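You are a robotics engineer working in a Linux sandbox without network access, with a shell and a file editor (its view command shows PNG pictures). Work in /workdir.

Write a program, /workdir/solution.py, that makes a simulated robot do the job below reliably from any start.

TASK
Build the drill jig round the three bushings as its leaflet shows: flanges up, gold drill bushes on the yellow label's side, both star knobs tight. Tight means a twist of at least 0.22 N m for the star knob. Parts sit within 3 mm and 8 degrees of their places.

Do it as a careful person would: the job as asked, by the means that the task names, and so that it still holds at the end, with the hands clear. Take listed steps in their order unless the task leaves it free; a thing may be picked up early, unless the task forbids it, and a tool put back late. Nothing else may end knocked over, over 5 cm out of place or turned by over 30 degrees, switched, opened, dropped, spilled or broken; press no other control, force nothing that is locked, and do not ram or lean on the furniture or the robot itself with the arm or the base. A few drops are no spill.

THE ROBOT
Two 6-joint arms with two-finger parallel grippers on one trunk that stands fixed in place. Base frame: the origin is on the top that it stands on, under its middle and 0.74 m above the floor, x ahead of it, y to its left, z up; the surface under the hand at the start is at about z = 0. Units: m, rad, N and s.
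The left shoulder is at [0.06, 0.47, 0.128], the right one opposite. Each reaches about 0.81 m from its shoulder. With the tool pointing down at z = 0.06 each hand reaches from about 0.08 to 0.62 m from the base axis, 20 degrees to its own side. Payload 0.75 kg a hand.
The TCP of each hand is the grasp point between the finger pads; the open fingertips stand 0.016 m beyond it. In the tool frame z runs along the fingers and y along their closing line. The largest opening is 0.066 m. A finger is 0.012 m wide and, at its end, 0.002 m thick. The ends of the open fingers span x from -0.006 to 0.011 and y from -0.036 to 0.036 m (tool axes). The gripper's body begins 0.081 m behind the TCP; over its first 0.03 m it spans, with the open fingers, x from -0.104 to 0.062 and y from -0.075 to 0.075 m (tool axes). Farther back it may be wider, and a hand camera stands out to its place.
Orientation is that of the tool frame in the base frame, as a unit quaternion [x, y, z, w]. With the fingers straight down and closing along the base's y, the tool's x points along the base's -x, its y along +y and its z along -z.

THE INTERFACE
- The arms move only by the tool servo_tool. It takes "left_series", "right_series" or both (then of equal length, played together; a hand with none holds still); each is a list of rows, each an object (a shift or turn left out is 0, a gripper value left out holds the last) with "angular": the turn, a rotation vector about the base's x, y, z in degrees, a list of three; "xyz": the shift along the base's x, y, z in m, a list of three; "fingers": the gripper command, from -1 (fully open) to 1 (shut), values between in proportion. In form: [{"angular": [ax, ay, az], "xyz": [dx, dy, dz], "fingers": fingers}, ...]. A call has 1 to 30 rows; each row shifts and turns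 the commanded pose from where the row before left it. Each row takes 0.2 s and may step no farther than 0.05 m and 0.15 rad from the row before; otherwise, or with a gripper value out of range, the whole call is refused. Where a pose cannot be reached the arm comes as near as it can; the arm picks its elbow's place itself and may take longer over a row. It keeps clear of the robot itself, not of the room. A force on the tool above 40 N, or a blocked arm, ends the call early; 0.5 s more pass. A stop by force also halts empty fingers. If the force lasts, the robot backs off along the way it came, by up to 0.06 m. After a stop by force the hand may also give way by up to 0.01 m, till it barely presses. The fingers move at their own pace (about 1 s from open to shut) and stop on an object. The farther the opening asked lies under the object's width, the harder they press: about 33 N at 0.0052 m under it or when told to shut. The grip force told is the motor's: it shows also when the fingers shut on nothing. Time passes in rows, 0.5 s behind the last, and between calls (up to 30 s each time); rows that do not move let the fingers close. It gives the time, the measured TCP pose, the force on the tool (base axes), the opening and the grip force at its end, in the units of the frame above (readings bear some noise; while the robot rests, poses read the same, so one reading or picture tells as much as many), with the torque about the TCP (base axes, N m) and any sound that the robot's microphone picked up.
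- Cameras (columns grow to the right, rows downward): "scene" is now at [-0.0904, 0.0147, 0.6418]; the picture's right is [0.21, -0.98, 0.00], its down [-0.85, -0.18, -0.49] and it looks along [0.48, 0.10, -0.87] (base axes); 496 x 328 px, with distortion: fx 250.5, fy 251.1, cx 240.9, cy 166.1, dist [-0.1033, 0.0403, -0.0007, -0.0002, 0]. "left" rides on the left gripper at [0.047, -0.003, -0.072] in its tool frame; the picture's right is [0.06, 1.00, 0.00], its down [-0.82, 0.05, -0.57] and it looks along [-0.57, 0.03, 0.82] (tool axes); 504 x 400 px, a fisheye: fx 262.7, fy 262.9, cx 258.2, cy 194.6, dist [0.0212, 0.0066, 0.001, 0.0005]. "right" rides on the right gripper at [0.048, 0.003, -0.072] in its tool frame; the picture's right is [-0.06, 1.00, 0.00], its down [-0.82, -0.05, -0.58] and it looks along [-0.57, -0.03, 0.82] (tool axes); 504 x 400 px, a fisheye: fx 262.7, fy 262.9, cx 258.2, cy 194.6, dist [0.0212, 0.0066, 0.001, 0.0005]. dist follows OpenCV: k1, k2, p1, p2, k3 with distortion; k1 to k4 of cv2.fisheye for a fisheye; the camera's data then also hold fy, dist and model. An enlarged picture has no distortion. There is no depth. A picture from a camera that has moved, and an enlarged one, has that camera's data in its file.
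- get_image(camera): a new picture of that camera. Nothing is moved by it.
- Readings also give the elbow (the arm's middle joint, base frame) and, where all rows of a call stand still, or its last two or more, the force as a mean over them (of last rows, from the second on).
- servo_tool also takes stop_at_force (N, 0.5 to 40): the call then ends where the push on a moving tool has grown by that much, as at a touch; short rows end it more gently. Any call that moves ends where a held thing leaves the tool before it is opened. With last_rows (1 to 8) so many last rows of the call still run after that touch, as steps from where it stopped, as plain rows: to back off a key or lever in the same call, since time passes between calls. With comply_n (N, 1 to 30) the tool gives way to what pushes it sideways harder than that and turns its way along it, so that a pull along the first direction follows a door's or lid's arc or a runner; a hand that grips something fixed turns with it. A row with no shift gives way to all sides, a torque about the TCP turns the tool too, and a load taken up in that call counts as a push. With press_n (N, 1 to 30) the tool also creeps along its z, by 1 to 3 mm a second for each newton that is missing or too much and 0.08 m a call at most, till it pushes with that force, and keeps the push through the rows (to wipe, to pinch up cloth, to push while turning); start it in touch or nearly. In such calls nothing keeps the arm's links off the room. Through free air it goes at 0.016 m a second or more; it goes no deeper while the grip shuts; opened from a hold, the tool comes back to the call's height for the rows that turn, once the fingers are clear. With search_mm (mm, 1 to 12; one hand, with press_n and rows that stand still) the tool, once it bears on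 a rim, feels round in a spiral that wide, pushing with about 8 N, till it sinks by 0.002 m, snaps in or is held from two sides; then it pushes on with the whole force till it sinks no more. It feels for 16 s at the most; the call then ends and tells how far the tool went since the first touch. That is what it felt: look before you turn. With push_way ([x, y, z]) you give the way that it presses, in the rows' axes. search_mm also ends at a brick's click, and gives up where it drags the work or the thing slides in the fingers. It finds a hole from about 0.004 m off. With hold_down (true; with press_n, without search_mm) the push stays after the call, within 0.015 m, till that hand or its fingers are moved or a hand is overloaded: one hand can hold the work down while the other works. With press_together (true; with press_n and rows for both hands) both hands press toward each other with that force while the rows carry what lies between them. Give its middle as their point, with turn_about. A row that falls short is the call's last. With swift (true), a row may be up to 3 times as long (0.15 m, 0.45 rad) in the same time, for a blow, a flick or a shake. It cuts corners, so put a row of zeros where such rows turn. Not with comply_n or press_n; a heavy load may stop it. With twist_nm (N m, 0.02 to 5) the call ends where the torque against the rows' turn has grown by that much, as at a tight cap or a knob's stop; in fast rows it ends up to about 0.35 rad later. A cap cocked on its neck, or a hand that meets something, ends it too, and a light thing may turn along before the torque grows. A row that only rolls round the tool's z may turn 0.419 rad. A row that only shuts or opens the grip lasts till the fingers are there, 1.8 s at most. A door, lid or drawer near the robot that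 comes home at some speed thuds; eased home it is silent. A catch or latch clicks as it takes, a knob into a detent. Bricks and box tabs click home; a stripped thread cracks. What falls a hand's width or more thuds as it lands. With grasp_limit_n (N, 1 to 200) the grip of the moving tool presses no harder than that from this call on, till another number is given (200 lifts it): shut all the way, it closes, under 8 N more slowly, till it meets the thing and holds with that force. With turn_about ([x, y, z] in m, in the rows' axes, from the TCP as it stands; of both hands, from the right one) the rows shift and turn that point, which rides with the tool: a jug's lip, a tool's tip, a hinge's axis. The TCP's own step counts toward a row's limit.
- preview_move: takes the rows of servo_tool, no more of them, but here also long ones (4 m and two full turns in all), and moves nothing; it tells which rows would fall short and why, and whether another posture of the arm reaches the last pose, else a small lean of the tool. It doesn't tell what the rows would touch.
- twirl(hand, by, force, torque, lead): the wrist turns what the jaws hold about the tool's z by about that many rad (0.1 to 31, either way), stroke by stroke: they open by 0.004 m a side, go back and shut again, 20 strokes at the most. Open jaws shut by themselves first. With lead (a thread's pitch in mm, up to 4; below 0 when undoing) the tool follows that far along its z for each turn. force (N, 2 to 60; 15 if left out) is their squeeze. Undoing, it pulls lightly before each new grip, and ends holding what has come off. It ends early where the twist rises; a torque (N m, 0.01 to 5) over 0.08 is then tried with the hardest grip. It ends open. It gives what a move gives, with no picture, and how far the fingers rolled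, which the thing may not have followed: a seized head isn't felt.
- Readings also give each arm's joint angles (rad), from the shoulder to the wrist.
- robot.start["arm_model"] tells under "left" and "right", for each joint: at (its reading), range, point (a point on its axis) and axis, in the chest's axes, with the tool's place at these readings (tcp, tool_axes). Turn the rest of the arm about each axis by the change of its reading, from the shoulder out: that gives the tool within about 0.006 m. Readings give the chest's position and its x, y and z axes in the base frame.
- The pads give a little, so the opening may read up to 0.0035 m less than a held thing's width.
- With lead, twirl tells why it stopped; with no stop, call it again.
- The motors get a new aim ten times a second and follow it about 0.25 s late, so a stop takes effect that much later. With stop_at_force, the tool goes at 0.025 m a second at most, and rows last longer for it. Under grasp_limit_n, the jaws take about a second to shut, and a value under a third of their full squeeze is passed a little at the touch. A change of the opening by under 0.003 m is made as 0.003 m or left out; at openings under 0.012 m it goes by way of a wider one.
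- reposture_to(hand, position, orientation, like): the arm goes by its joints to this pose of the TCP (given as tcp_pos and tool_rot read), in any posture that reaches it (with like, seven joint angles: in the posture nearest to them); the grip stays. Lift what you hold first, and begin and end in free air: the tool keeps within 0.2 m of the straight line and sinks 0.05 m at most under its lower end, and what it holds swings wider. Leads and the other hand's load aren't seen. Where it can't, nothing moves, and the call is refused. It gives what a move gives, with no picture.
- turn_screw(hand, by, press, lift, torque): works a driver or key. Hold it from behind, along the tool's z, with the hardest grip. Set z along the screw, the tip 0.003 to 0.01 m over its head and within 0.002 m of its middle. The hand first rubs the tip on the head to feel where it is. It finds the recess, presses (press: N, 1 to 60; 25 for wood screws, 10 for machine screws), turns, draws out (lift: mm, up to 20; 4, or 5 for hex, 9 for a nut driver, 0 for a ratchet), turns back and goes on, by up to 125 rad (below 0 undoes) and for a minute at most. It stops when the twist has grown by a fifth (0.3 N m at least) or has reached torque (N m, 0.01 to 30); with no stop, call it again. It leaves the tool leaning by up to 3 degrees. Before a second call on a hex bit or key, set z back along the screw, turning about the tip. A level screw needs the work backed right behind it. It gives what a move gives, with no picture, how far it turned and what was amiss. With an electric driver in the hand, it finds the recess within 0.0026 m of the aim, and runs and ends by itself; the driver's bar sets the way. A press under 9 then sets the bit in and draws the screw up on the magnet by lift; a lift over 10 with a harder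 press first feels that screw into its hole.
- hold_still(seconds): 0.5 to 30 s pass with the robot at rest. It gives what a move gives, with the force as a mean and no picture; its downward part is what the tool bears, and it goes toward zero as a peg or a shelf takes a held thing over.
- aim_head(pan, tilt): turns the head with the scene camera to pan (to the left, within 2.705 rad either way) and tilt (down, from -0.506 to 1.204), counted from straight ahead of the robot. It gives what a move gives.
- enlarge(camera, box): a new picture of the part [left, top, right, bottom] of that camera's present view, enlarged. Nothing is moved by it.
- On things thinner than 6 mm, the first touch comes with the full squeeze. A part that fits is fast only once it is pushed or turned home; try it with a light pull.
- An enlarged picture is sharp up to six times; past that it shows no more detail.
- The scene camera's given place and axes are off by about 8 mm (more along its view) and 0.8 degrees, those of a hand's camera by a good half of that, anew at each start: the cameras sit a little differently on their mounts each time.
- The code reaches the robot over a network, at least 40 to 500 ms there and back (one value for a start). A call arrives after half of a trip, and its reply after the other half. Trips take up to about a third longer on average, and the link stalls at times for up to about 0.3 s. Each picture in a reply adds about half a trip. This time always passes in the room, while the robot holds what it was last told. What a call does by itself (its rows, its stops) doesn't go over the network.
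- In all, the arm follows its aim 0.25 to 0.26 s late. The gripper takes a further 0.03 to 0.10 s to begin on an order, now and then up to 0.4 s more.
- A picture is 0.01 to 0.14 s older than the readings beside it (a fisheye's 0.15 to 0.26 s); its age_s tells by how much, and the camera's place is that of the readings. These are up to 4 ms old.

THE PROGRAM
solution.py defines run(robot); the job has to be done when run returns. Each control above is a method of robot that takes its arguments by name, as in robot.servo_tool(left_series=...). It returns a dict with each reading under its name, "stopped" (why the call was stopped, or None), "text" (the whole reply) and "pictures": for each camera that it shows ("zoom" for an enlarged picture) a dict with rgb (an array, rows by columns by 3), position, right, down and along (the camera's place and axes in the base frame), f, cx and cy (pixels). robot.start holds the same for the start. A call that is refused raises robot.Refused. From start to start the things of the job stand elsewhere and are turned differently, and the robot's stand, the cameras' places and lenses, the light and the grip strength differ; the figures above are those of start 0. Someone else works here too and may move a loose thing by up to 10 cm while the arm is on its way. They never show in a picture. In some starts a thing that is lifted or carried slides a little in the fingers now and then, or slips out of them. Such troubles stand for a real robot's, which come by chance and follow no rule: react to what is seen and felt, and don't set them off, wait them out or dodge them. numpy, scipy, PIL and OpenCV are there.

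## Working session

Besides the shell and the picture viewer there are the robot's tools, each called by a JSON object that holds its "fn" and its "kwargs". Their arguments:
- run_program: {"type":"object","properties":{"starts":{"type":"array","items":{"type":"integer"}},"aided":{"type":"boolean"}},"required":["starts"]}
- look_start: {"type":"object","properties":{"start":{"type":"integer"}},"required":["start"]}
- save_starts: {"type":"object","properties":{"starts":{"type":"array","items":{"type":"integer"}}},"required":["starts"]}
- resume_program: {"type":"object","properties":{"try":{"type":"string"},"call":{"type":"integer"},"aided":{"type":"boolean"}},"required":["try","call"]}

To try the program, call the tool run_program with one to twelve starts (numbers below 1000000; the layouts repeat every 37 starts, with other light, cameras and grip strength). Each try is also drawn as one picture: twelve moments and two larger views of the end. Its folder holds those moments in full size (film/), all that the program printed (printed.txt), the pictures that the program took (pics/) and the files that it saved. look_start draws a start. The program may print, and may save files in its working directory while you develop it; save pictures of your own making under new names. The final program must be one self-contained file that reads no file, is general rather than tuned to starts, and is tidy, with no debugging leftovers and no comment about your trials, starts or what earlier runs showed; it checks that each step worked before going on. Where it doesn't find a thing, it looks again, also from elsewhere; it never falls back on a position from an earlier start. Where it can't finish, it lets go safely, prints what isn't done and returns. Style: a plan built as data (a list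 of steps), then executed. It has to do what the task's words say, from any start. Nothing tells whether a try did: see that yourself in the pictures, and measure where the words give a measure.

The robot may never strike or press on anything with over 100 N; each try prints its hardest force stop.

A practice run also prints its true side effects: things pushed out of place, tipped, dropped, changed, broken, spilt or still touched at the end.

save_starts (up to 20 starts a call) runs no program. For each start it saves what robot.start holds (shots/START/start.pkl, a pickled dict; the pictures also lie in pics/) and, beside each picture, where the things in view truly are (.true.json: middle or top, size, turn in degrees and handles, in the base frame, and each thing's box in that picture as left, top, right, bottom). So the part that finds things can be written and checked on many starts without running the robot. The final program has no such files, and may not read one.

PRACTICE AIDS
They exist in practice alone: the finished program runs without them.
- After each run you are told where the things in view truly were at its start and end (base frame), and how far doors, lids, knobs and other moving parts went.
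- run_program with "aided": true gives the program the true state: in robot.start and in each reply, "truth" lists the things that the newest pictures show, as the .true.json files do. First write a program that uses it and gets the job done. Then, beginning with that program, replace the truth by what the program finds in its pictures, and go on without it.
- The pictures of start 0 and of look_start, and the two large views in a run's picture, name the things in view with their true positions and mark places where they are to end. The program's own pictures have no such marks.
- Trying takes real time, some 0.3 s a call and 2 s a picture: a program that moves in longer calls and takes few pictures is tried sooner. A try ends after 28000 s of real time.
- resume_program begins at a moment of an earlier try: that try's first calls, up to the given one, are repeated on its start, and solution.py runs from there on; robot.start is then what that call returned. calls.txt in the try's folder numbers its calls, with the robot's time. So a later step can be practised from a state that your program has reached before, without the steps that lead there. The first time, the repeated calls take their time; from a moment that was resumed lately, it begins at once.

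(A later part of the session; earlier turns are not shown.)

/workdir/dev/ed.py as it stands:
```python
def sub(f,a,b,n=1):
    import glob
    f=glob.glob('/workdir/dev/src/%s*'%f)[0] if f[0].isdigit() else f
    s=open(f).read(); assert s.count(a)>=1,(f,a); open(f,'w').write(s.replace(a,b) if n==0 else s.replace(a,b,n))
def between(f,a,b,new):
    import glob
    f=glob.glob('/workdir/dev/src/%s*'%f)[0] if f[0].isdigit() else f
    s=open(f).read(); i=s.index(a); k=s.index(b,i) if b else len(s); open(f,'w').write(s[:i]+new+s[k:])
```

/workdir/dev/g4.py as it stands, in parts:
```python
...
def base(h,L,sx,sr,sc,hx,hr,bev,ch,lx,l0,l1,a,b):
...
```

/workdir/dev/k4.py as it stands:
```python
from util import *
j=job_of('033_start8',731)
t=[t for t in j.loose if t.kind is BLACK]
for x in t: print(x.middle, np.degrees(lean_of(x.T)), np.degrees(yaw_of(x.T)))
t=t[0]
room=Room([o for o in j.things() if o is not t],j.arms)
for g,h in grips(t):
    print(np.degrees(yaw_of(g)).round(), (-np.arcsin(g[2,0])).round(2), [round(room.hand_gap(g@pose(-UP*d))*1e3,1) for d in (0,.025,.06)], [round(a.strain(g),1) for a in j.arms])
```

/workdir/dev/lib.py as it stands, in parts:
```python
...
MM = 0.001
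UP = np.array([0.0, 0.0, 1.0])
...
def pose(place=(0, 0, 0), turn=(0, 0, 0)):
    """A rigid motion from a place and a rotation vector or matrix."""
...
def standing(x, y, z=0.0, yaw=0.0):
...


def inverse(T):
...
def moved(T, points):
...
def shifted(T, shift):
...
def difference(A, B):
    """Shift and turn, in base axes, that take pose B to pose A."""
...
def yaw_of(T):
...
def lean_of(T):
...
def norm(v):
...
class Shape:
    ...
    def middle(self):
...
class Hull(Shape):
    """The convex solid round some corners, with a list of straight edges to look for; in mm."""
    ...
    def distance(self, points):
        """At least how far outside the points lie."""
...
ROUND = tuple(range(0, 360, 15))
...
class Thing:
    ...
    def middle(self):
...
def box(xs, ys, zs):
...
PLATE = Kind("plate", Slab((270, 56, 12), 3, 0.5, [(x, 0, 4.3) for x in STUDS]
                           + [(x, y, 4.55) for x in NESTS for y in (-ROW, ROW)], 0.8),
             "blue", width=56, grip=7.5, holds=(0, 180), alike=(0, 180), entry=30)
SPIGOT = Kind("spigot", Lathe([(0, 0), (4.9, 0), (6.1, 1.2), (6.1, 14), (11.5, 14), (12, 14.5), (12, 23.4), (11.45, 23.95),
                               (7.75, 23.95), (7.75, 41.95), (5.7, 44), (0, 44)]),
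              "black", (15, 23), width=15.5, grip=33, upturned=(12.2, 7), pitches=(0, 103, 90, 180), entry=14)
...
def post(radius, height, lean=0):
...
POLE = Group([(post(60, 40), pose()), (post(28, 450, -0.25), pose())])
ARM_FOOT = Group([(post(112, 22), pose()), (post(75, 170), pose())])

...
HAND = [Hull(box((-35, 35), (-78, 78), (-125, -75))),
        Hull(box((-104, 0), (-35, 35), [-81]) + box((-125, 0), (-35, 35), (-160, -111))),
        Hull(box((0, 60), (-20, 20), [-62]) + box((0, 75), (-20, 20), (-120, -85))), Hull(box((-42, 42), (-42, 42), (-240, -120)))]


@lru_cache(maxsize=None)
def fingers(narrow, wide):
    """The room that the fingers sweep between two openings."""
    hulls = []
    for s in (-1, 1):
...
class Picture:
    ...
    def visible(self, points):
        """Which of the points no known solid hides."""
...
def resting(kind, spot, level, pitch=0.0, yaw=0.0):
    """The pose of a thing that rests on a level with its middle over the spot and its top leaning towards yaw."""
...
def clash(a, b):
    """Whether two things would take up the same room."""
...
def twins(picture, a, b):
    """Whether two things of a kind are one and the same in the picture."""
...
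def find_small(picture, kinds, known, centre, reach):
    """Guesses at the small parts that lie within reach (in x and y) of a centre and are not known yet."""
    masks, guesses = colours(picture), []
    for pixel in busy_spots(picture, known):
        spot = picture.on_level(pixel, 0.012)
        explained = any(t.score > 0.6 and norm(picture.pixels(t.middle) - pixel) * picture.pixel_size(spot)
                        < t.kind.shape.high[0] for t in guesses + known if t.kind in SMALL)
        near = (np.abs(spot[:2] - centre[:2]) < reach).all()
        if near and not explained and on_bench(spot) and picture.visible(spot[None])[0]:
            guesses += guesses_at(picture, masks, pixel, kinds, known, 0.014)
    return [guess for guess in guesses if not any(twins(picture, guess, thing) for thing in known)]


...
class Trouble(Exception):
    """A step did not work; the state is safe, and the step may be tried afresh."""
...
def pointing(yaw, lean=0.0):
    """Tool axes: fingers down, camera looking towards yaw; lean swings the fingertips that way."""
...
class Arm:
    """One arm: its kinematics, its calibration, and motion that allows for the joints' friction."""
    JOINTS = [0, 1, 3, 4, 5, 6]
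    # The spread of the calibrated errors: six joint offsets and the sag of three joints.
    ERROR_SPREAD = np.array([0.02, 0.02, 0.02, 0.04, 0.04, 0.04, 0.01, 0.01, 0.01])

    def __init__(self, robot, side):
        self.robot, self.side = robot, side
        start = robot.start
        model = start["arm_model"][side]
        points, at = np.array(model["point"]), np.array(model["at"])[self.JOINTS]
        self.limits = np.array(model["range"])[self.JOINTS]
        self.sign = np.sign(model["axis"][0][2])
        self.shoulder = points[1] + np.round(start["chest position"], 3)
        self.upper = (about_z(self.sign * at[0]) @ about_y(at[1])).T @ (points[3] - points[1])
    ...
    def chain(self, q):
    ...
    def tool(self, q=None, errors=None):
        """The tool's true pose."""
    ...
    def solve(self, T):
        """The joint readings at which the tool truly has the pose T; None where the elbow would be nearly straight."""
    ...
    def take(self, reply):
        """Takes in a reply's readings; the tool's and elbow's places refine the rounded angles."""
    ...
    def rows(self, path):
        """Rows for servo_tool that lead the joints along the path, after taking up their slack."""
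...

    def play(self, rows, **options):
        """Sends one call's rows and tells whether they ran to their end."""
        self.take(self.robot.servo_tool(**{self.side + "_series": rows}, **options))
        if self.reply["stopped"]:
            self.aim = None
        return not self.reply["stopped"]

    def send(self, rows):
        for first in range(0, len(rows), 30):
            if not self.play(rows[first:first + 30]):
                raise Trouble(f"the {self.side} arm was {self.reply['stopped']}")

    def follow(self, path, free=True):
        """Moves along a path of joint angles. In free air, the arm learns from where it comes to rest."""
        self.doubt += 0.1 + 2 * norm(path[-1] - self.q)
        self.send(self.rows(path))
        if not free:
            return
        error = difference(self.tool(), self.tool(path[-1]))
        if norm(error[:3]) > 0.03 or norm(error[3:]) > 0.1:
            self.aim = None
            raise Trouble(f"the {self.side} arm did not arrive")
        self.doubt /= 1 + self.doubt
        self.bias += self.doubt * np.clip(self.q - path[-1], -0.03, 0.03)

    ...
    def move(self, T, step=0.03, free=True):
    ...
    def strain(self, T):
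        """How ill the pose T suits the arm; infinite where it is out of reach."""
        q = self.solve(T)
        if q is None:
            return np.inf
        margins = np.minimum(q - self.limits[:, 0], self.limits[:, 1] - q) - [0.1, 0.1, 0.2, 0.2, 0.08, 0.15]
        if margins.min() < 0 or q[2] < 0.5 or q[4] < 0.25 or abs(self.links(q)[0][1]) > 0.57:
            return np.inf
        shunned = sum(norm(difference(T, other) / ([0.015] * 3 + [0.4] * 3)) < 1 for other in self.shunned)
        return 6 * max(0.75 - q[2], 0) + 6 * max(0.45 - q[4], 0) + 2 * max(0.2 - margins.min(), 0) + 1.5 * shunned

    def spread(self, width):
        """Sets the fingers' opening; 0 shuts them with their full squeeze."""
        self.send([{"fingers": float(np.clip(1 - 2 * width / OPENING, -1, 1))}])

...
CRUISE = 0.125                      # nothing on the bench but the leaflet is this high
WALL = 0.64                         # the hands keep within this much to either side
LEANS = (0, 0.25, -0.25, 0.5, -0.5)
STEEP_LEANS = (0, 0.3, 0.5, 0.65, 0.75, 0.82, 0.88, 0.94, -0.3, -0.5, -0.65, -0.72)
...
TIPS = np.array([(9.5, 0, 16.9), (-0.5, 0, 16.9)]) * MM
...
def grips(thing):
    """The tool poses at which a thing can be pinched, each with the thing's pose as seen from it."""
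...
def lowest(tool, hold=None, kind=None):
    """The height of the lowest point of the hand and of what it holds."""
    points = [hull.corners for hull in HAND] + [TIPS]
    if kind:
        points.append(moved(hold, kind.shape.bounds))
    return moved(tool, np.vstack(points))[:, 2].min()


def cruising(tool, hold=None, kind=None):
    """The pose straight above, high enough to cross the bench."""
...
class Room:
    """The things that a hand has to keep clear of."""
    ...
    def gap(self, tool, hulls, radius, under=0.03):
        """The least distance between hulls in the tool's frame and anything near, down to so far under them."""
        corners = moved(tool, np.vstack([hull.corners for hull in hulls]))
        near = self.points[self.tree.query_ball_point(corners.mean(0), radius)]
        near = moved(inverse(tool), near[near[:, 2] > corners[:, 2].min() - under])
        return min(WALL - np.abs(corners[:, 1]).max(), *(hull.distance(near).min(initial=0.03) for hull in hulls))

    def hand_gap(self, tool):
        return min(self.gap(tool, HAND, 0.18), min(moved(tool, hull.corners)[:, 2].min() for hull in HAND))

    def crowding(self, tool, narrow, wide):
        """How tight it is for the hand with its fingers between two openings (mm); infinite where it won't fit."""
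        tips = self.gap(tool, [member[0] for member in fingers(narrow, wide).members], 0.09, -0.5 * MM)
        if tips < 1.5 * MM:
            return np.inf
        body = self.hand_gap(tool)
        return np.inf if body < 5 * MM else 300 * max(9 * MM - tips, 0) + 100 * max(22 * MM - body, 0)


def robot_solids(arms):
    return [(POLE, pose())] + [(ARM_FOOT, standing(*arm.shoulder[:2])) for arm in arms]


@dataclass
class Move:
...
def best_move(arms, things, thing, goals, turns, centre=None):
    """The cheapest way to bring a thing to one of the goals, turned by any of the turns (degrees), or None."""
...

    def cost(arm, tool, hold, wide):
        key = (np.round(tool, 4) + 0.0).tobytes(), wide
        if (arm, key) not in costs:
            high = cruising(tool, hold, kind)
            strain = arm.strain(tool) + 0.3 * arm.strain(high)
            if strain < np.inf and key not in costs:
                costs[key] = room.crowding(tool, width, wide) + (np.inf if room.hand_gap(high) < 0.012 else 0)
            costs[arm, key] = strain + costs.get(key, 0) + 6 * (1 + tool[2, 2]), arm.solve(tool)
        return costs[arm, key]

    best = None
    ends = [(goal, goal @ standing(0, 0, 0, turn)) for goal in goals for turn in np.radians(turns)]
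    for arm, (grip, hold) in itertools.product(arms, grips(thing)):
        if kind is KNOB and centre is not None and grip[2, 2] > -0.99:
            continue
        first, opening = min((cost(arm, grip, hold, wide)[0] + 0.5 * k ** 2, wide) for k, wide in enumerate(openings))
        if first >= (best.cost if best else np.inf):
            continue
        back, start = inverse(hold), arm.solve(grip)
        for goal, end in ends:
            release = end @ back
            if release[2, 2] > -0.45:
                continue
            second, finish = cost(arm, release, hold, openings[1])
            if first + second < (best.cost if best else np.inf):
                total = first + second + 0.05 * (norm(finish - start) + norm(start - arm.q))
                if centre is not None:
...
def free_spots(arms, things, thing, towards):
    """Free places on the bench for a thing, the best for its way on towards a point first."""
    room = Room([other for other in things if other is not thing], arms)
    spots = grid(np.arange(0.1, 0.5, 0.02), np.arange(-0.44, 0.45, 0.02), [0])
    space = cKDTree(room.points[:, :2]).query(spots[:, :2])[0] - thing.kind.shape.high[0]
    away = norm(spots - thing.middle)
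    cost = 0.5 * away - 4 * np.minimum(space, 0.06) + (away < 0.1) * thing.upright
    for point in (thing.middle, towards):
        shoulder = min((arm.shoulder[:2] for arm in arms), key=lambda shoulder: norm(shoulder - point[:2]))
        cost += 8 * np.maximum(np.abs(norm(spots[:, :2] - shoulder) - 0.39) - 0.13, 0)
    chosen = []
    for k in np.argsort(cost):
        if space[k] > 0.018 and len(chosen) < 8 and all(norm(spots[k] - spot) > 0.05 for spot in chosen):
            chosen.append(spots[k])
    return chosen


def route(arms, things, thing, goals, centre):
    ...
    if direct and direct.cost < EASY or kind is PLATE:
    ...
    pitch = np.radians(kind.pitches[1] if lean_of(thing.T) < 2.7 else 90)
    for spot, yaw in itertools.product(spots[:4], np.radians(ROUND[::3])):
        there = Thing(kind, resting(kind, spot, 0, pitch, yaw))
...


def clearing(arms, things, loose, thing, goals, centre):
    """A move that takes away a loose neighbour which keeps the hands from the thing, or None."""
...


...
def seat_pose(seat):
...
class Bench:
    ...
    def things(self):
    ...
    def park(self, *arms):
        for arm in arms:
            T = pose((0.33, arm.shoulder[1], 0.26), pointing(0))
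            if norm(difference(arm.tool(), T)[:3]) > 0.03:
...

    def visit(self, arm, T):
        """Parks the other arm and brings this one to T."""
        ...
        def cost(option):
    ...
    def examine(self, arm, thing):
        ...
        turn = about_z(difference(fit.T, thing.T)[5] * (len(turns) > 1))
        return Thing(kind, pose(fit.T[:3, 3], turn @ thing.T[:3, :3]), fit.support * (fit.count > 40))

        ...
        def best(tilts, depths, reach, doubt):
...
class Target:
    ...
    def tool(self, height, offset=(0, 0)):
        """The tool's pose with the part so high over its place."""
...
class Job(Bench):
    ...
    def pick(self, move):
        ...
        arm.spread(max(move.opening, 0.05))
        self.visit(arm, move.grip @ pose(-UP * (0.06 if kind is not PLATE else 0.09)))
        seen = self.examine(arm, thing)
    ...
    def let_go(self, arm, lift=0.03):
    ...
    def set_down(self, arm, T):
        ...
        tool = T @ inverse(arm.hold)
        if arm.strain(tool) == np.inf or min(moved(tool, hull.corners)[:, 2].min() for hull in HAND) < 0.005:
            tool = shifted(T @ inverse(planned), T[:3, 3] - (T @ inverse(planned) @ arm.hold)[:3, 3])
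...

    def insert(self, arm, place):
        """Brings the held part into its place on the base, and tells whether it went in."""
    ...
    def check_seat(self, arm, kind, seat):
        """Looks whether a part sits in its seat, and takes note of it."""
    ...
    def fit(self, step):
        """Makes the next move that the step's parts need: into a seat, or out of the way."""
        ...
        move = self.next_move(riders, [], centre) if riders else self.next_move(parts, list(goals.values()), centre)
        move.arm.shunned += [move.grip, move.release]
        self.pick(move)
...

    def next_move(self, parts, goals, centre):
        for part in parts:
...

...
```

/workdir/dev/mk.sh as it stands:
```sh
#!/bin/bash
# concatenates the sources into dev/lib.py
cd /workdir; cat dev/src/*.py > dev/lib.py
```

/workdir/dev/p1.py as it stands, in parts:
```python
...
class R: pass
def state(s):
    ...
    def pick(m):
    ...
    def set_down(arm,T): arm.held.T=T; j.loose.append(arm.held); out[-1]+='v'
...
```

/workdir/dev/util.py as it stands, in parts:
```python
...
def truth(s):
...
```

```bash
cd /workdir/runs/033_start0; python3 /workdir/mont.py 4 0.6 o0291.jpg o0298.jpg o0301.jpg o0331.jpg o0332.jpg o0307.jpg o0338.jpg o0357.jpg; grep -E "TROUBLE|PICK.*pillar|examined pillar" log.txt | awk -F'[][]' '$2>=364 && $2<=520' | cut -c1-120 | head -30; cat /workdir/runs/03[0-3]*/log.txt | grep -A1 "see examine" | grep -v "^--" | paste - - | awk '{if ($5>0.5) print $7, $0}' | sort -n | head -20 | sed -E 's/ +/ /g; s/ d \[[^]]*\] \[[^]]*\]//' | cut -c1-130
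```

```text
[364]    examined pillar [331. 140.  39.] 0 0.39 -> 0.27
[365]    examined pillar [329.  66.  31.] 90 0.38 -> 0.36
[366]    examined pillar [329. 138.  35.] 0 0.38 -> 0.32
[367]    examined pillar [351. 251.  14.] 90 0.37 -> 0.65
[368]    examined pillar [350. 234.  20.] 0 0.35 -> 0.22
[369]    examined pillar [330. 132.  36.] 90 0.35 -> 0.35
[369] PICK t=614 left pillar at [412. 132.  15.] pitch 0 lean 0.00 yaw 15 -> [330. 193.  24.] cost 0.90 open 38
[373]    examined pillar [399. 131.  15.] 0 0.62 -> 0.00
[373] TROUBLE the pillar is not where it was
[391]    examined pillar [334.  20.  34.] 90 0.48 -> 0.32
[392]    examined pillar [336.  32.  38.] 90 0.35 -> 0.25
[393]    examined pillar [334. 137.  48.] 90 0.35 -> 0.00
[394]    examined pillar [337.  86.  39.] 90 0.34 -> 0.26
[398]    examined pillar [245. 350.  15.] 90 0.50 -> 0.65
[399]    examined pillar [245. 350.  15.] 90 0.43 -> 0.66
[400]    examined pillar [196. 347.  20.] 0 0.42 -> 0.61
[400] PICK t=673 left pillar at [196. 347.  20.] pitch 0 lean 0.00 yaw -165 -> [330. 193.  24.] cost 0.93 open 38
[404]    examined pillar [217. 342.  26.] 0 0.61 -> 0.11
[404] TROUBLE the pillar is not where it was
[422]    examined pillar [246. 356.  10.] 90 0.53 -> 0.47
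[423]    examined pillar [246. 355.   9.] 90 0.51 -> 0.47
[424]    examined pillar [248. 355.  10.] 90 0.50 -> 0.45
[425]    examined pillar [380. 363.  13.] 90 0.36 -> 0.40
[428]    examined pillar [334.  12.  42.] 90 0.50 -> 0.40
[429]    examined pillar [243. 353.  10.] 90 0.47 -> 0.47
[430]    examined pillar [335. 137.  35.] 90 0.42 -> 0.36
[431]    examined pillar [410. 132.  20.] 0 0.42 -> 0.60
[432]    examined pillar [329. 140.  37.] 0 0.40 -> 0.32
[433]    examined pillar [354. 234.  13.] 0 0.40 -> 0.24
[434]    examined pillar [350. 252.  14.] 90 0.39 -> 0.65
24 [247] see examine sup 0.52 n 24	[247] examined spigot [ 303. -157. 9.] 103 0.32 -> 0.00
25 [366] see examine sup 0.51 n 25	[366] examined spigot [ 306. -163. 6.] 103 0.32 -> 0.00
26 [196] see examine sup 0.52 n 26	[196] examined spigot [ 302. -157. 15.] 103 0.30 -> 0.00
48 [332] see examine sup 0.61 n 48	[332] examined pillar [196. 346. 20.] 0 0.42 -> 0.61
48 [333] see examine sup 0.61 n 48	[333] examined pillar [196. 347. 20.] 0 0.41 -> 0.61
48 [400] see examine sup 0.61 n 48	[400] examined pillar [196. 347. 20.] 0 0.42 -> 0.61
49 [298] see examine sup 0.62 n 49	[298] examined pillar [411. 130. 15.] 0 0.41 -> 0.62
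49 [431] see examine sup 0.60 n 49	[431] examined pillar [410. 132. 20.] 0 0.42 -> 0.60
50 [363] see examine sup 0.62 n 50	[363] examined pillar [412. 132. 15.] 0 0.41 -> 0.62
55 [465] see examine sup 0.57 n 55	[465] examined pillar [333. 34. 42.] 0 0.36 -> 0.57
56 [464] see examine sup 0.65 n 56	[464] examined pillar [331. 9. 44.] 90 0.49 -> 0.65
77 [48] see examine sup 0.62 n 77	[48] examined gold drill bush [109. -16. 12.] 0 0.47 -> 0.62
81 [334] see examine sup 0.52 n 81	[334] examined pillar [196. 354. 14.] 90 0.36 -> 0.52
82 [186] see examine sup 0.59 n 82	[186] examined gold drill bush [109. -16. 12.] 0 0.43 -> 0.59
85 [185] see examine sup 0.63 n 85	[185] examined gold drill bush [109. -16. 12.] 0 0.45 -> 0.63
101 [241] see examine sup 0.63 n 101	[241] examined gold drill bush [108. -17. 12.] 0 0.56 -> 0.63
101 [242] see examine sup 0.63 n 101	[242] examined gold drill bush [108. -17. 12.] 0 0.45 -> 0.63
108 [230] see examine sup 0.76 n 108	[230] examined black drill bush [98. 81. 8.] 90 0.57 -> 0.76
110 [165] see examine sup 0.77 n 110	[165] examined black drill bush [99. 82. 9.] 90 0.56 -> 0.77
119 [53] see examine sup 0.73 n 119	[53] examined gold drill bush [156. 65. 21.] 0 0.50 -> 0.73
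```

View /workdir/m.png

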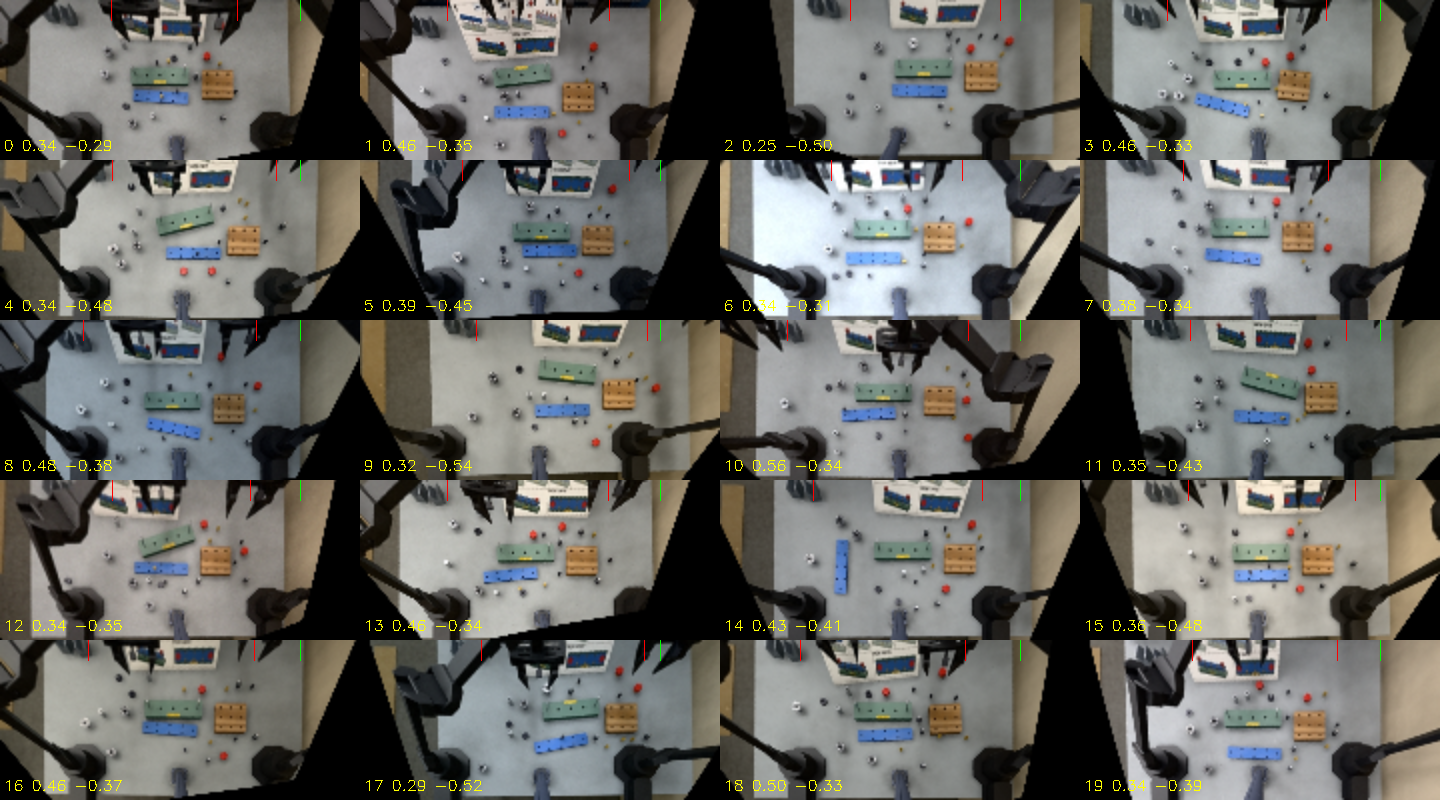

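```bash
cat /workdir/mont.py; ls -la /workdir/m.png /workdir/runs/033_start0/m.png 2>&1
```

```text
import sys
from PIL import Image, ImageDraw
def mont(fs, cols=3, out='m.png', scale=1.0, label=True):
    ims=[Image.open(f).convert('RGB') for f in fs]
    if scale!=1: ims=[m.resize((int(m.width*scale),int(m.height*scale)),Image.LANCZOS) for m in ims]
    w=max(m.width for m in ims); h=max(m.height for m in ims)
    W=Image.new('RGB',(w*cols,h*((len(ims)+cols-1)//cols)))
    d=ImageDraw.Draw(W)
    for i,m in enumerate(ims):
        W.paste(m,(w*(i%cols),h*(i//cols)))
        if label: d.text((w*(i%cols)+3,h*(i//cols)+2),fs[i].split('/')[-1],fill=(255,0,255))
    W.save(out)
if __name__=='__main__':
    mont(sys.argv[3:],int(sys.argv[1]),scale=float(sys.argv[2]))
-rw-r--r-- 1 agent agent 1532995 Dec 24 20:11 /workdir/m.png
-rw-r--r-- 1 agent agent  509673 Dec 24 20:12 /workdir/runs/033_start0/m.png
```

View /workdir/runs/033_start0/m.png

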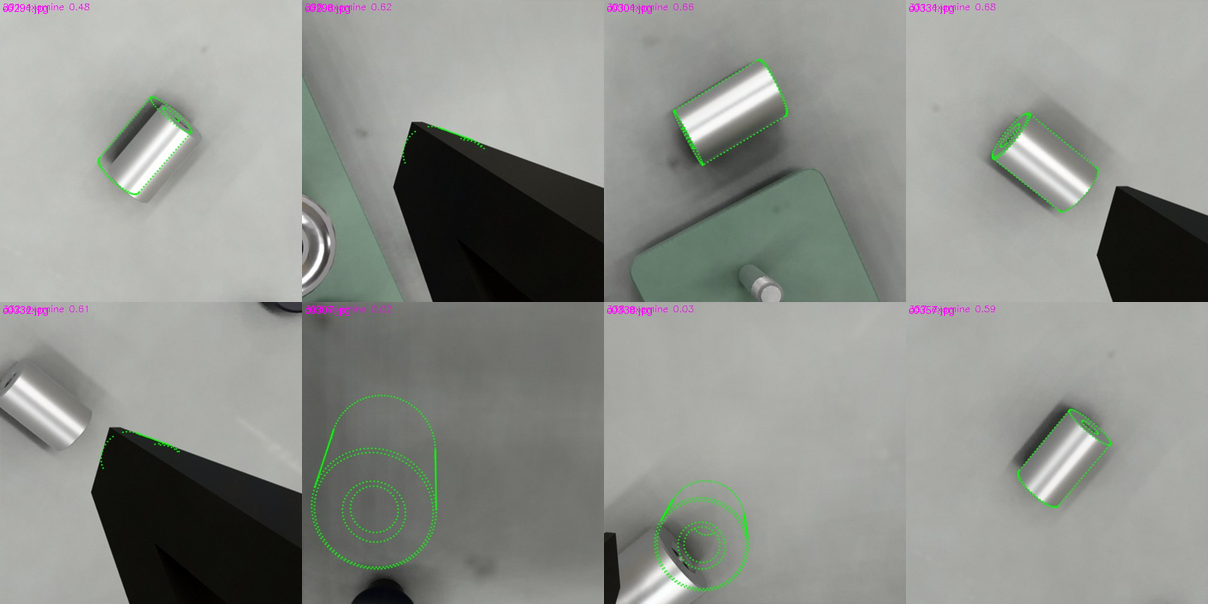

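```bash
cd /workdir/runs/033_start0; grep -E "TROUBLE|PICK.*pillar|SEAT pillar|SETDOWN|LOOSE" log.txt | awk -F'[][]' '$2>=434 && $2<=800' | sed -E 's/ +/ /g; s/(LOOSE [0-9]+ of [0-9]+).*(pilla[^;]*;[^;]*pilla[^;]*).*/\1 \2/' | cut -c1-170 | head -30; cd /workdir/dev;  python3 p2.py PILLAR 90 20
```

```text
[435] LOOSE 13 of 13 plate [230. 77. 6.] 0 0.98; washe [426. 10. 4.] 0 0.79; washe [185. 249. 4.] 0 0.79; star [ 426. -151. 13.] 0 0.73; gold [224. 71. 22.] 0 0.82; star 
[435] PICK t=724 left pillar at [410. 132. 20.] pitch 0 lean 0.00 yaw 165 -> [330. 193. 24.] cost 1.14 open 38
[439] TROUBLE the pillar is not where it was
[465] LOOSE 13 of 13 plate [230. 77. 6.] 0 0.98; washe [426. 10. 4.] 0 0.80; washe [185. 249. 4.] 0 0.78; star [ 426. -151. 13.] 0 0.73; gold [224. 71. 22.] 0 0.82; star 
[470] SEAT pillar 0.04 [-3.73 2.92 0.33] -0.0
[475] SEAT pillar 0.06 [-4.03 4.58 1.24] 0.0
[475] PICK t=803 left pillar at [350. 250. 15.] pitch 90 lean 0.82 yaw 2 -> [360. 300. 0.] cost 4.38 open 38
[486] SETDOWN
[495] PICK t=854 left pillar at [361. 300. 18.] pitch 0 lean -0.25 yaw -165 -> [329. -37. 24.] cost 1.12 open 38
[521] SEAT pillar 0.89 [ 0.23 -0.7 1.99] 0.1
[521] TROUBLE no pillar can be reached
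[535] LOOSE 12 of 12 plate [230. 77. 6.] 0 0.98; washe [426. 10. 4.] 0 0.80; washe [185. 249. 4.] 0 0.78; star [ 426. -151. 13.] 0 0.72; gold [224. 71. 22.] 0 0.82; star 
[535] PICK t=919 left pillar at [243. 348. 11.] pitch 90 lean -0.65 yaw -177 -> [280. 320. 0.] cost 4.00 open 38
[544] SETDOWN
[553] PICK t=965 left pillar at [280. 319. 18.] pitch 0 lean 0.25 yaw 30 -> [328. 194. 24.] cost 1.13 open 38
[577] SEAT pillar 0.88 [0.3 0.04 0.65] 0.1
[586] SETDOWN
[603] SETDOWN
[652] SETDOWN
[740] SETDOWN
pillar 90 bad 0 of 20 set-downs [ 0 13  7]
```

```bash
cd /workdir/dev; cat > e.py <<'E'
from ed import *
sub('25','post(75, 170)','post(60, 170)')
sub('25','''Hull(box((0, 60), (-20, 20), [-62]) + box((0, 75), (-20, 20), (-120, -85))), Hull(box((-42, 42), (-42, 42), (-240, -120)))]
''','''Hull(box((0, 60), (-20, 20), [-62]) + box((0, 75), (-20, 20), (-120, -85))),
        Hull(box((-42, 42), (-42, 42), (-240, -120)))]
HAND_CORNERS = np.vstack([hull.corners for hull in HAND])
# Points of the hand, each with the distance that the robot keeps between it and the middle of the arm's foot.
KEEP_OFF = np.array([(0, 34, -40, 147), (0, -34, -40, 147), (0, 47, -92, 150), (0, -47, -92, 150),
                     (-82, 0, -186, 169), (35, 0, -113, 143)]) * MM
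''')
sub('40','''    ERROR_SPREAD = np.array([0.02, 0.02, 0.02, 0.04, 0.04, 0.04, 0.01, 0.01, 0.01])
''','''    ERROR_SPREAD = np.array([0.02, 0.02, 0.02, 0.04, 0.04, 0.04, 0.01, 0.01, 0.01])
    SIDE = 0.56   # a wall may stand farther aside than this, but not close behind a part
''')
between('40','    def play(self','    def follow(','''    def play(self, rows, **options):
        """Sends one call's rows and tells whether they ran to their end."""
        self.take(self.robot.servo_tool(**{self.side + "_series": rows}, **options))
        if self.reply["stopped"] or "out of reach" in self.reply["text"]:
            self.aim = None
            return False
        return True

    def send(self, rows):
        for first in range(0, len(rows), 30):
            if not self.play(rows[first:first + 30]):
                raise Trouble(f"the {self.side} arm was {self.reply['stopped'] or 'at the end of its reach'}")

''')
sub('40','''            self.aim = None
            raise Trouble(f"the {self.side} arm did not arrive")''','''            self.aim, self.bias, self.doubt = None, np.zeros(6), 3.0
            raise Trouble(f"the {self.side} arm did not arrive")''')
between('40','        shunned = sum(norm','    def spread','''        points = moved(self.chain(q), KEEP_OFF[:, :3]) - self.shoulder * [1, 1, 0]
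        points[:, 2] = np.maximum(points[:, 2] - 0.044, 0)
        inside = (norm(points) - KEEP_OFF[:, 3]).min()
        aside = np.abs(moved(T, HAND_CORNERS)[:, 1]).max()
        shunned = sum(norm(difference(T, other) / ([0.015] * 3 + [0.4] * 3)) < 1 for other in self.shunned)
        if inside < 0 or aside > max(self.SIDE, abs(T[1, 3]) + 0.11) or shunned > 1:
            return np.inf
        return (6 * max(0.75 - q[2], 0) + 6 * max(0.45 - q[4], 0) + 2 * max(0.2 - margins.min(), 0)
                + 100 * max(0.025 - inside, 0) + 0.6 * (aside > self.SIDE) + 1.5 * shunned)

    @contextlib.contextmanager
    def trying(self, T):
        """Shuns the pose T from now on if the work done there leads to trouble."""
        self.shunned.append(T)
        yield
        self.shunned.pop()

''')
sub('50','''WALL = 0.64                         # the hands keep within this much to either side
''','''APPROACH = 0.06                     # the hand has a last look from this far behind its grip
''')
sub('50','''    points = [hull.corners for hull in HAND] + [TIPS]
''','''    points = [HAND_CORNERS, TIPS]
''')
sub('50','''        return min(WALL - np.abs(corners[:, 1]).max(), *(hull.distance(near).min(initial=0.03) for hull in hulls))''',
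'''        return min(hull.distance(near).min(initial=0.03) for hull in hulls)''')
sub('50','''min(moved(tool, hull.corners)[:, 2].min() for hull in HAND))''','''moved(tool, HAND_CORNERS)[:, 2].min())''')
between('50','    def cost(arm, tool, hold, wide):','    best = None','''    def cost(arm, tool, hold, wide):
        """Of being at a pose, and of lifting the thing from there."""
        key = (np.round(tool, 4) + 0.0).tobytes(), wide
        if (arm, key) not in costs:
            high = cruising(tool, hold, kind)
            strain = arm.strain(tool) + 0.3 * arm.strain(high)
            if strain < np.inf and key not in costs:
                costs[key] = room.crowding(tool, width, wide) + room.passage(tool, high)
            costs[arm, key] = strain + costs.get(key, 0) + 6 * (1 + tool[2, 2]), arm.solve(tool)
        return costs[arm, key]

    def approach(arm, grip):
        back = grip @ pose(-UP * APPROACH)
        high = cruising(back)
        return 0.3 * (arm.strain(back) + arm.strain(high)) + room.passage(grip, back) + room.passage(back, high)

''')
sub('50','''        if first >= (best.cost if best else np.inf):
            continue
''','''        if first >= (best.cost if best else np.inf) or (first := first + approach(arm, grip)) == np.inf:
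            continue
''')
sub('50','''        return np.inf if body < 5 * MM else 300 * max(9 * MM - tips, 0) + 100 * max(22 * MM - body, 0)
''','''        return np.inf if body < 5 * MM else 300 * max(9 * MM - tips, 0) + 100 * max(22 * MM - body, 0)

    def passage(self, start, end):
        """How tight it is for the hand on its straight way from one pose to another."""
        shift = (end - start)[:3, 3]
        gap = min(self.hand_gap(shifted(start, part * shift)) for part in (0.35, 0.7, 1))
        return np.inf if gap < 10 * MM else 40 * max(20 * MM - gap, 0)
''')
sub('60','''self.visit(arm, move.grip @ pose(-UP * (0.06 if kind is not PLATE else 0.09)))''','''self.visit(arm, move.grip @ pose(-UP * APPROACH * (1.5 if kind is PLATE else 1)))''')
sub('60','''or min(moved(tool, hull.corners)[:, 2].min() for hull in HAND) < 0.005''','''or moved(tool, HAND_CORNERS)[:, 2].min() < 0.005''')
sub('60','T = pose((0.33, arm.shoulder[1], 0.26), pointing(0))','T = pose((0.33, 0.96 * arm.shoulder[1], 0.26), pointing(0))')
sub('60','''        return Thing(kind, pose(fit.T[:3, 3], turn @ thing.T[:3, :3]), fit.support * (fit.count > 40))''',
'''        in_view = fit.count > 60 and picture.visible(moved(fit.T, kind.shape.cloud)).mean() > 0.55
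        return Thing(kind, pose(fit.T[:3, 3], turn @ thing.T[:3, :3]), fit.support * in_view)''')
sub('35','''    return [guess for guess in guesses if not any(twins(picture, guess, thing) for thing in known)]''',
'''    return [guess for guess in guesses if picture.visible(guess.middle[None])[0] and not any(
        twins(picture, guess, thing) or thing.score > 0.9 and clash(guess, thing) for thing in known)]''')
between('60','        move.arm.shunned += [','    def next_move','''        with move.arm.trying(move.grip):
            self.pick(move)
        with move.arm.trying(move.release):
            self.deliver(move, next((seat for seat, goal in goals.items() if goal is move.goal), None))

    def deliver(self, move, seat):
        """Brings the part that was picked into a seat or, without one, to its free place."""
        arm, kind = move.arm, move.thing.kind
        if seat is None:
            self.set_down(arm, move.end)
            return
        place = seat_pose(seat) @ inverse(move.goal) @ move.end
        if not any(self.insert(arm, place) for _ in range(1 if kind is PLATE else 3)):
            raise Trouble(f"the {kind.name} did not go home")
        self.let_go(arm, 0.055)
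        if not self.check_seat(arm, kind, seat):
            raise Trouble(f"the {kind.name} was not seen in its seat")

''')
E
python3 e.py && bash mk.sh && python3 k4.py | head -3; time python3 p1.py 1 4 5 6 8 11 12 13 14 17
```

```text
[0.1015 0.0804 0.0075] 90.14672820934638 179.91334531388674
180.0 0.0 [np.float64(30.0), np.float64(30.0), np.float64(30.0)] [np.float64(0.0), np.float64(0.0)]
180.0 0.3 [np.float64(20.9), np.float64(28.8), np.float64(27.4)] [np.float64(0.0), np.float64(0.0)]
1 19 [('bushi', np.float64(0.53)), ('black', np.float64(0.54))] 42s rSP0.9 lSP0.3 no spigot can be reached
4 19 [] 34s rSP0.4 rSP1.0 lSP3.9(90 0.82>-0.75)v lSP0.4 lBU0.4 lBU0.9 lBU2.2(0 0.50>0.50) lPI0.5 lPI0.1v rPI0.2 rBL0.1v rPL0.9 lWA1.2 lWA0.1v rWA0.2 rST0.2 lST0.2 rGO0.3 rGO0.8 rGO1.0 rBL0.6 rBL0.9 lBL0.6
5 19 [('bushi', np.float64(0.52))] 38s rSP0.4 rSP0.8 rSP0.5 lBU0.5 lBU0.9 lBU2.1 rPI0.2 lPI0.6 rPL0.5 lWA0.3 lWA0.1v rWA0.3 rST0.2 rST0.1v lST0.2 rGO0.3 rGO0.5 rGO0.8 rBL0.3 rBL0.6 rBL0.9
6 18 [('bushi', np.float64(0.49)), ('black', np.float64(0.54)), ('spigo', np.float64(0.53))] 50s rSP0.9 lSP0.7 rSP2.0 lBU0.3 lBU0.4 lBU4.1(180 0.88>-0.69)v lBU3.7(90 0.88>-0.69)v lBU0.5 lPI0.5 rPI1.8 lPL0.5 lWA0.3 lWA0.5v rWA0.3 rST0.2 rST1.3v lST0.2 rGO1.5 rGO1.4 no gold drill bush was found
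8 19 [] 38s rSP3.1(0 -0.50>-0.50) lSP0.3 rSP0.9 lBU0.8 lBU0.6 lBU0.8 lPI0.5 lPI0.9 lPL0.5 lWA0.3 lWA0.9 rST0.2 rST0.1v lST0.2 rGO0.3 rGO0.7 rGO1.1 rBL0.4 rBL0.9 lBL1.0v lBL6.1(90 -0.65>0.92)v lBL0.3
11 19 [] 33s rSP0.4 rSP0.8 rSP0.5 lBU0.8 lBU1.7 lBU2.3(0 -0.50>-0.50) lPI0.3 rPI0.9 rGO5.1(90 -0.65>0.92)v rPL0.5 lWA0.4 lWA1.0v rWA0.4 rST0.2 rST1.6v lST0.2 rGO0.4 rGO1.1 rGO0.7 rBL0.3 rBL0.8 rBL0.5
12 19 [('gold ', np.float64(0.54))] 42s rSP0.9 lSP0.3 rSP2.1 lBU0.4 lBU0.6 lBU1.1 lPI0.5 lPI0.1v rPI0.7 lGO0.1v lPL0.6 lWA3.7(0 -0.25>-0.25)v lWA0.4 lWA0.8v rWA0.7 rST0.6 rST0.5v lST0.2 lGO0.3 rGO0.7 rGO1.3v lGO5.5(90 -0.65>0.92)v lGO0.5 rBL1.2 rBL2.0 lBL0.3
13 19 [] 40s rSP0.9 rSP2.0 rSP0.1v lSP0.3 lBU0.3 lBU0.4 lBU0.6 lPI0.5 lPI0.7 lPL0.5 lWA0.3 rWA0.9 lST0.9v lST0.1 rST0.3 lGO0.3 lGO0.4 rGO1.4 rBL2.6(0 -0.50>-0.50) lBL0.7 rBL2.1
14 19 [] 35s rSP0.4 rSP0.7 rSP0.7 lBU0.3 lBU0.8 lBU2.3(0 0.50>0.50) rPI0.3 lPI2.2 lPL1.0 lWA0.3 rWA0.7 rST0.2 rST0.1v lST0.2 rGO0.7 rGO0.4 rGO0.7 rBL0.3 rBL0.5 rBL0.8
17 19 [] 27s rSP0.3 rSP2.1 rSP0.5 rBU0.7 lBU2.3(0 -0.50>-0.50) rBU2.0 lPI0.7 rPI2.2 rBL0.1v rPL0.5 lWA0.8 lWA0.1v rWA0.6 rST0.3 rST0.4 rGO0.8 rGO1.8 rGO3.3(0 -0.25>-0.25) rBL0.3 rBL0.4 rBL0.5
real	6m19.473s
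user	6m19.127s
sys	0m0.068s
```

```bash
cd /workdir/dev; cat > k5.py <<'E'
from p1 import *
j=state(1)
for t in j.loose:
    if t.kind is SPIGOT: print(t.middle,t.score,np.degrees(lean_of(t.T)))
t=sorted([t for t in j.loose if t.kind is SPIGOT],key=lambda t:t.score)[0]
print([ (s['name'],s['centre']) for s in truth(1) if 'spig' in s['name']])
room=Room([o for o in j.things() if o is not t],j.arms)
for g,h in grips(t):
    st=[a.strain(g) for a in j.arms]
    if min(st)<np.inf:
        c=room.crowding(g,15.5,21.5)
        a=j.arms[int(np.argmin(st))]; back=g@pose(-UP*.06)
        if c<np.inf: print(np.degrees(yaw_of(g)).round(), (-np.arcsin(g[2,0])).round(2),np.array([min(st),c,room.passage(g,cruising(g,h,t.kind)),a.strain(cruising(g,h,t.kind)),a.strain(back),a.strain(cruising(back)),room.passage(g,back),room.passage(back,cruising(back))]).round(1))
E
python3 k5.py | head -40; grep "PICK.*spigot" /workdir/runs/021_start1/log.txt
```

```text
[ 0.0004 -0.2626  0.022 ] 0.7658005127686293 0.1957603323198558
[0.2081 0.097  0.022 ] 0.721747695939522 0.2832897149594977
[ 0.2593 -0.3299  0.0121] 0.5769330135278989 90.09768279727162
[('locating spigot', [0.001, -0.263, 0.022]), ('locating spigot', [0.209, 0.098, 0.022]), ('locating spigot', [0.26, -0.33, 0.012])]
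96.0 0.0 [0.  1.1 0.  0.  0.  0.  0.  0. ]
96.0 0.3 [0.  1.1 0.  0.  0.  0.  0.  0. ]
96.0 0.5 [0.  1.2 0.  0.  0.  0.  0.  0. ]
96.0 0.65 [0. 2. 0. 0. 0. 0. 0. 0.]
96.0 0.75 [0.  2.8 0.  0.  0.  0.  0.  0. ]
96.0 -0.3 [0.  1.2 0.  0.  0.  0.  0.  0. ]
96.0 -0.5 [0.  1.3 0.  0.  inf inf 0.  0. ]
96.0 -0.65 [0.  1.4 0.  0.  inf inf 0.  0. ]
96.0 -0.72 [0.  2.5 0.  0.  inf inf 0.  0. ]
-84.0 0.0 [0.  1.1 0.  0.  0.  0.  0.  0. ]
-84.0 0.3 [0.  1.2 0.  0.  0.  0.  0.  0. ]
-84.0 0.5 [0.  1.3 0.  0.  0.  0.  0.  0. ]
-84.0 0.65 [0.  1.3 0.  0.  inf inf 0.  0. ]
-84.0 0.75 [0.  1.4 0.  0.  inf inf 0.  0. ]
-84.0 0.82 [0.  1.5 0.  0.  inf inf 0.  0. ]
-84.0 -0.3 [0.  1.1 0.  0.  0.  0.  0.  0. ]
-84.0 -0.5 [0.  1.5 0.  0.  0.  0.  0.  0. ]
[38] PICK t=73 right spigot at [   4. -263.   22.] pitch 0 lean 0.25 yaw -135 -> [314.  17.  10.] cost 0.91 open 32
[62] PICK t=130 left spigot at [212.  99.  22.] pitch 0 lean 0.00 yaw 90 -> [299. 140.  10.] cost 0.31 open 32
[88] PICK t=171 right spigot at [ 264. -331.   12.] pitch 90 lean -0.65 yaw 97 -> [220. -20.   0.] cost 6.35 open 24
[108] PICK t=211 left spigot at [220. -20.  22.] pitch 0 lean 0.00 yaw 105 -> [306.  80.  10.] cost 0.52 open 32
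```

```bash
cd /workdir/dev; cat > k6.py <<'E'
from p1 import *
j=state(1)
t=sorted([t for t in j.loose if t.kind is SPIGOT],key=lambda t:t.score)[0]
j.loose=[x for x in j.loose if x.kind is not SPIGOT or x is t]
things=j.things(); others=[o for o in things if o is not t]
spots=free_spots(j.arms,things,t,j.base.T[:3,3]); print(np.array(spots)[:,:2].round(2).tolist())
for spot in spots[:8]:
    row=[]; t0=time.time()
    for yaw in np.radians(ROUND[::3]):
        there=Thing(SPIGOT,resting(SPIGOT,spot,0,np.radians(103),yaw))
        a=best_move(j.arms,things,t,[there.T],(0,180)); b=best_move(j.arms,others,there,[standing(*spot)],ROUND)
        row.append('%.1f/%.1f'%(a.cost if a else -1,b.cost if b else -1))
    print(spot[:2],row,'%.0f'%(time.time()-t0))
E
python3 k6.py; cat > k7.py <<'E'
from p1 import *
j=state(1); j.loose+= []
ims=np.full((500,900,3),255,np.uint8)
for p in Room(j.things(),j.arms).points[::3]: cv2.circle(ims,(int(450-p[1]*700),int(430-p[0]*700)),1,(0,0,int(min(255,p[2]*2000))),-1)
cv2.imwrite('/workdir/m.png',ims)
E
python3 k7.py
```

```text
[[0.22, -0.02], [0.2, 0.04], [0.18, -0.08], [0.24, -0.08], [0.2, 0.1], [0.3, -0.1], [0.36, -0.1], [0.32, -0.16]]
[ 0.22 -0.02] ['2.5/-1.0', '3.0/-1.0', '2.9/-1.0', '2.5/-1.0', '2.5/-1.0', '2.4/-1.0', '2.9/-1.0', '2.5/-1.0'] 4
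[0.2  0.04] ['2.5/-1.0', '2.6/-1.0', '2.6/-1.0', '2.6/-1.0', '2.5/-1.0', '2.4/-1.0', '2.4/-1.0', '2.4/-1.0'] 4
[ 0.18 -0.08] ['2.4/-1.0', '2.4/-1.0', '2.4/-1.0', '2.5/-1.0', '2.5/-1.0', '2.4/-1.0', '2.4/-1.0', '2.4/-1.0'] 4
[ 0.24 -0.08] ['2.8/-1.0', '2.9/-1.0', '3.7/-1.0', '2.7/-1.0', '2.5/-1.0', '2.4/-1.0', '2.4/-1.0', '3.9/-1.0'] 4
[0.2 0.1] ['-1.0/-1.0', '3.5/-1.0', '3.4/-1.0', '5.2/-1.0', '6.1/-1.0', '2.5/-1.0', '2.4/8.1', '3.2/-1.0'] 4
[ 0.3 -0.1] ['3.9/-1.0', '3.4/-1.0', '3.2/-1.0', '4.1/-1.0', '3.2/-1.0', '2.4/-1.0', '2.4/-1.0', '2.4/7.3'] 3
[ 0.36 -0.1 ] ['4.0/-1.0', '4.1/-1.0', '3.0/-1.0', '3.1/-1.0', '3.9/-1.0', '3.2/-1.0', '2.4/-1.0', '3.7/-1.0'] 3
[ 0.32 -0.16] ['2.4/-1.0', '2.6/-1.0', '2.6/-1.0', '2.5/-1.0', '2.5/-1.0', '2.4/-1.0', '2.3/7.3', '2.4/-1.0'] 3
```

View /workdir/m.png

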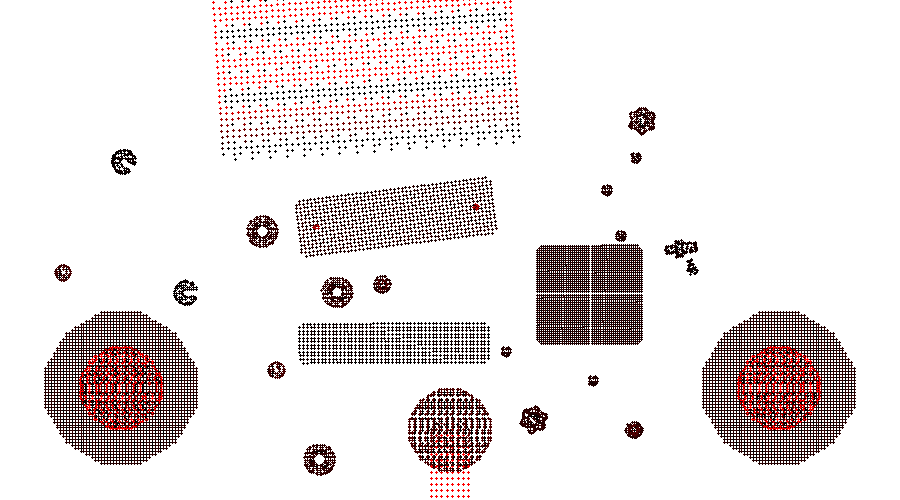

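```bash
cd /workdir/dev; cat > e.py <<'E'
from ed import *
sub('50','''    cost = 0.5 * away - 4 * np.minimum(space, 0.06) + (away < 0.1) * thing.upright
''','''    cost = 0.5 * away - 4 * np.minimum(space, 0.06 if thing.upright else 0.11) + (away < 0.1) * thing.upright
''')
between('50','    for spot, yaw in itertools.product(spots[:4]','def clearing','''    stands = [standing(*spot) for spot in spots[:3]]
    for spot, yaw in itertools.product(spots, np.radians(ROUND[::3])):
        there = Thing(kind, resting(kind, spot, 0, pitch, yaw))
        if best_move(arms, others, there, [standing(*spot)] + stands, ROUND):
            first = best_move(arms, things, thing, [there.T], (0, 180))
            if first:
                return first
    return None


''')
E
python3 e.py && bash mk.sh && (time python3 p2.py SPIGOT 103 20 > a.txt 2>&1 &) ; time python3 p1.py 1;  time python3 p2.py SPIGOT 90 20; sleep 100; cat a.txt
```

```text
1 19 [('bushi', np.float64(0.53)), ('black', np.float64(0.54))] 54s rSP0.9 lSP0.3 rSP2.4(90 0.00>0.23)v rSP9.1(103 0.94>-0.86)v lSP0.4 lBU0.3 lBU0.4 lBU0.5 lPI1.4 lPI1.0 lPL0.5 lWA0.8 lWA0.6 rST0.2 rST0.5v lST0.2 rGO0.7 rGO1.6 rGO0.6v lGO0.3 rBL0.4 rBL0.9 rBL1.1v lBL7.2(90 0.94>-0.63)v lBL0.4
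   2 5 [  70. -327.] 23s no spigot can be reached
   5 11 [  22. -321.] 20s no spigot can be reached
   15 11 [ 139. -335.] 19s no spigot can be reached
spigot 90 bad 3 of 20 set-downs [0 8 9]
   2 5 [  70. -327.] 25s no spigot can be reached
   5 11 [  22. -321.] 19s no spigot can be reached
   15 11 [ 139. -335.] 20s no spigot can be reached
spigot 103 bad 3 of 20 set-downs [ 0  3 13  1]
real	0m54.292s
user	0m54.032s
sys	0m0.116s

real	3m15.854s
user	3m13.971s
sys	0m0.163s

real	2m29.859s
user	2m29.285s
sys	0m0.175s
```

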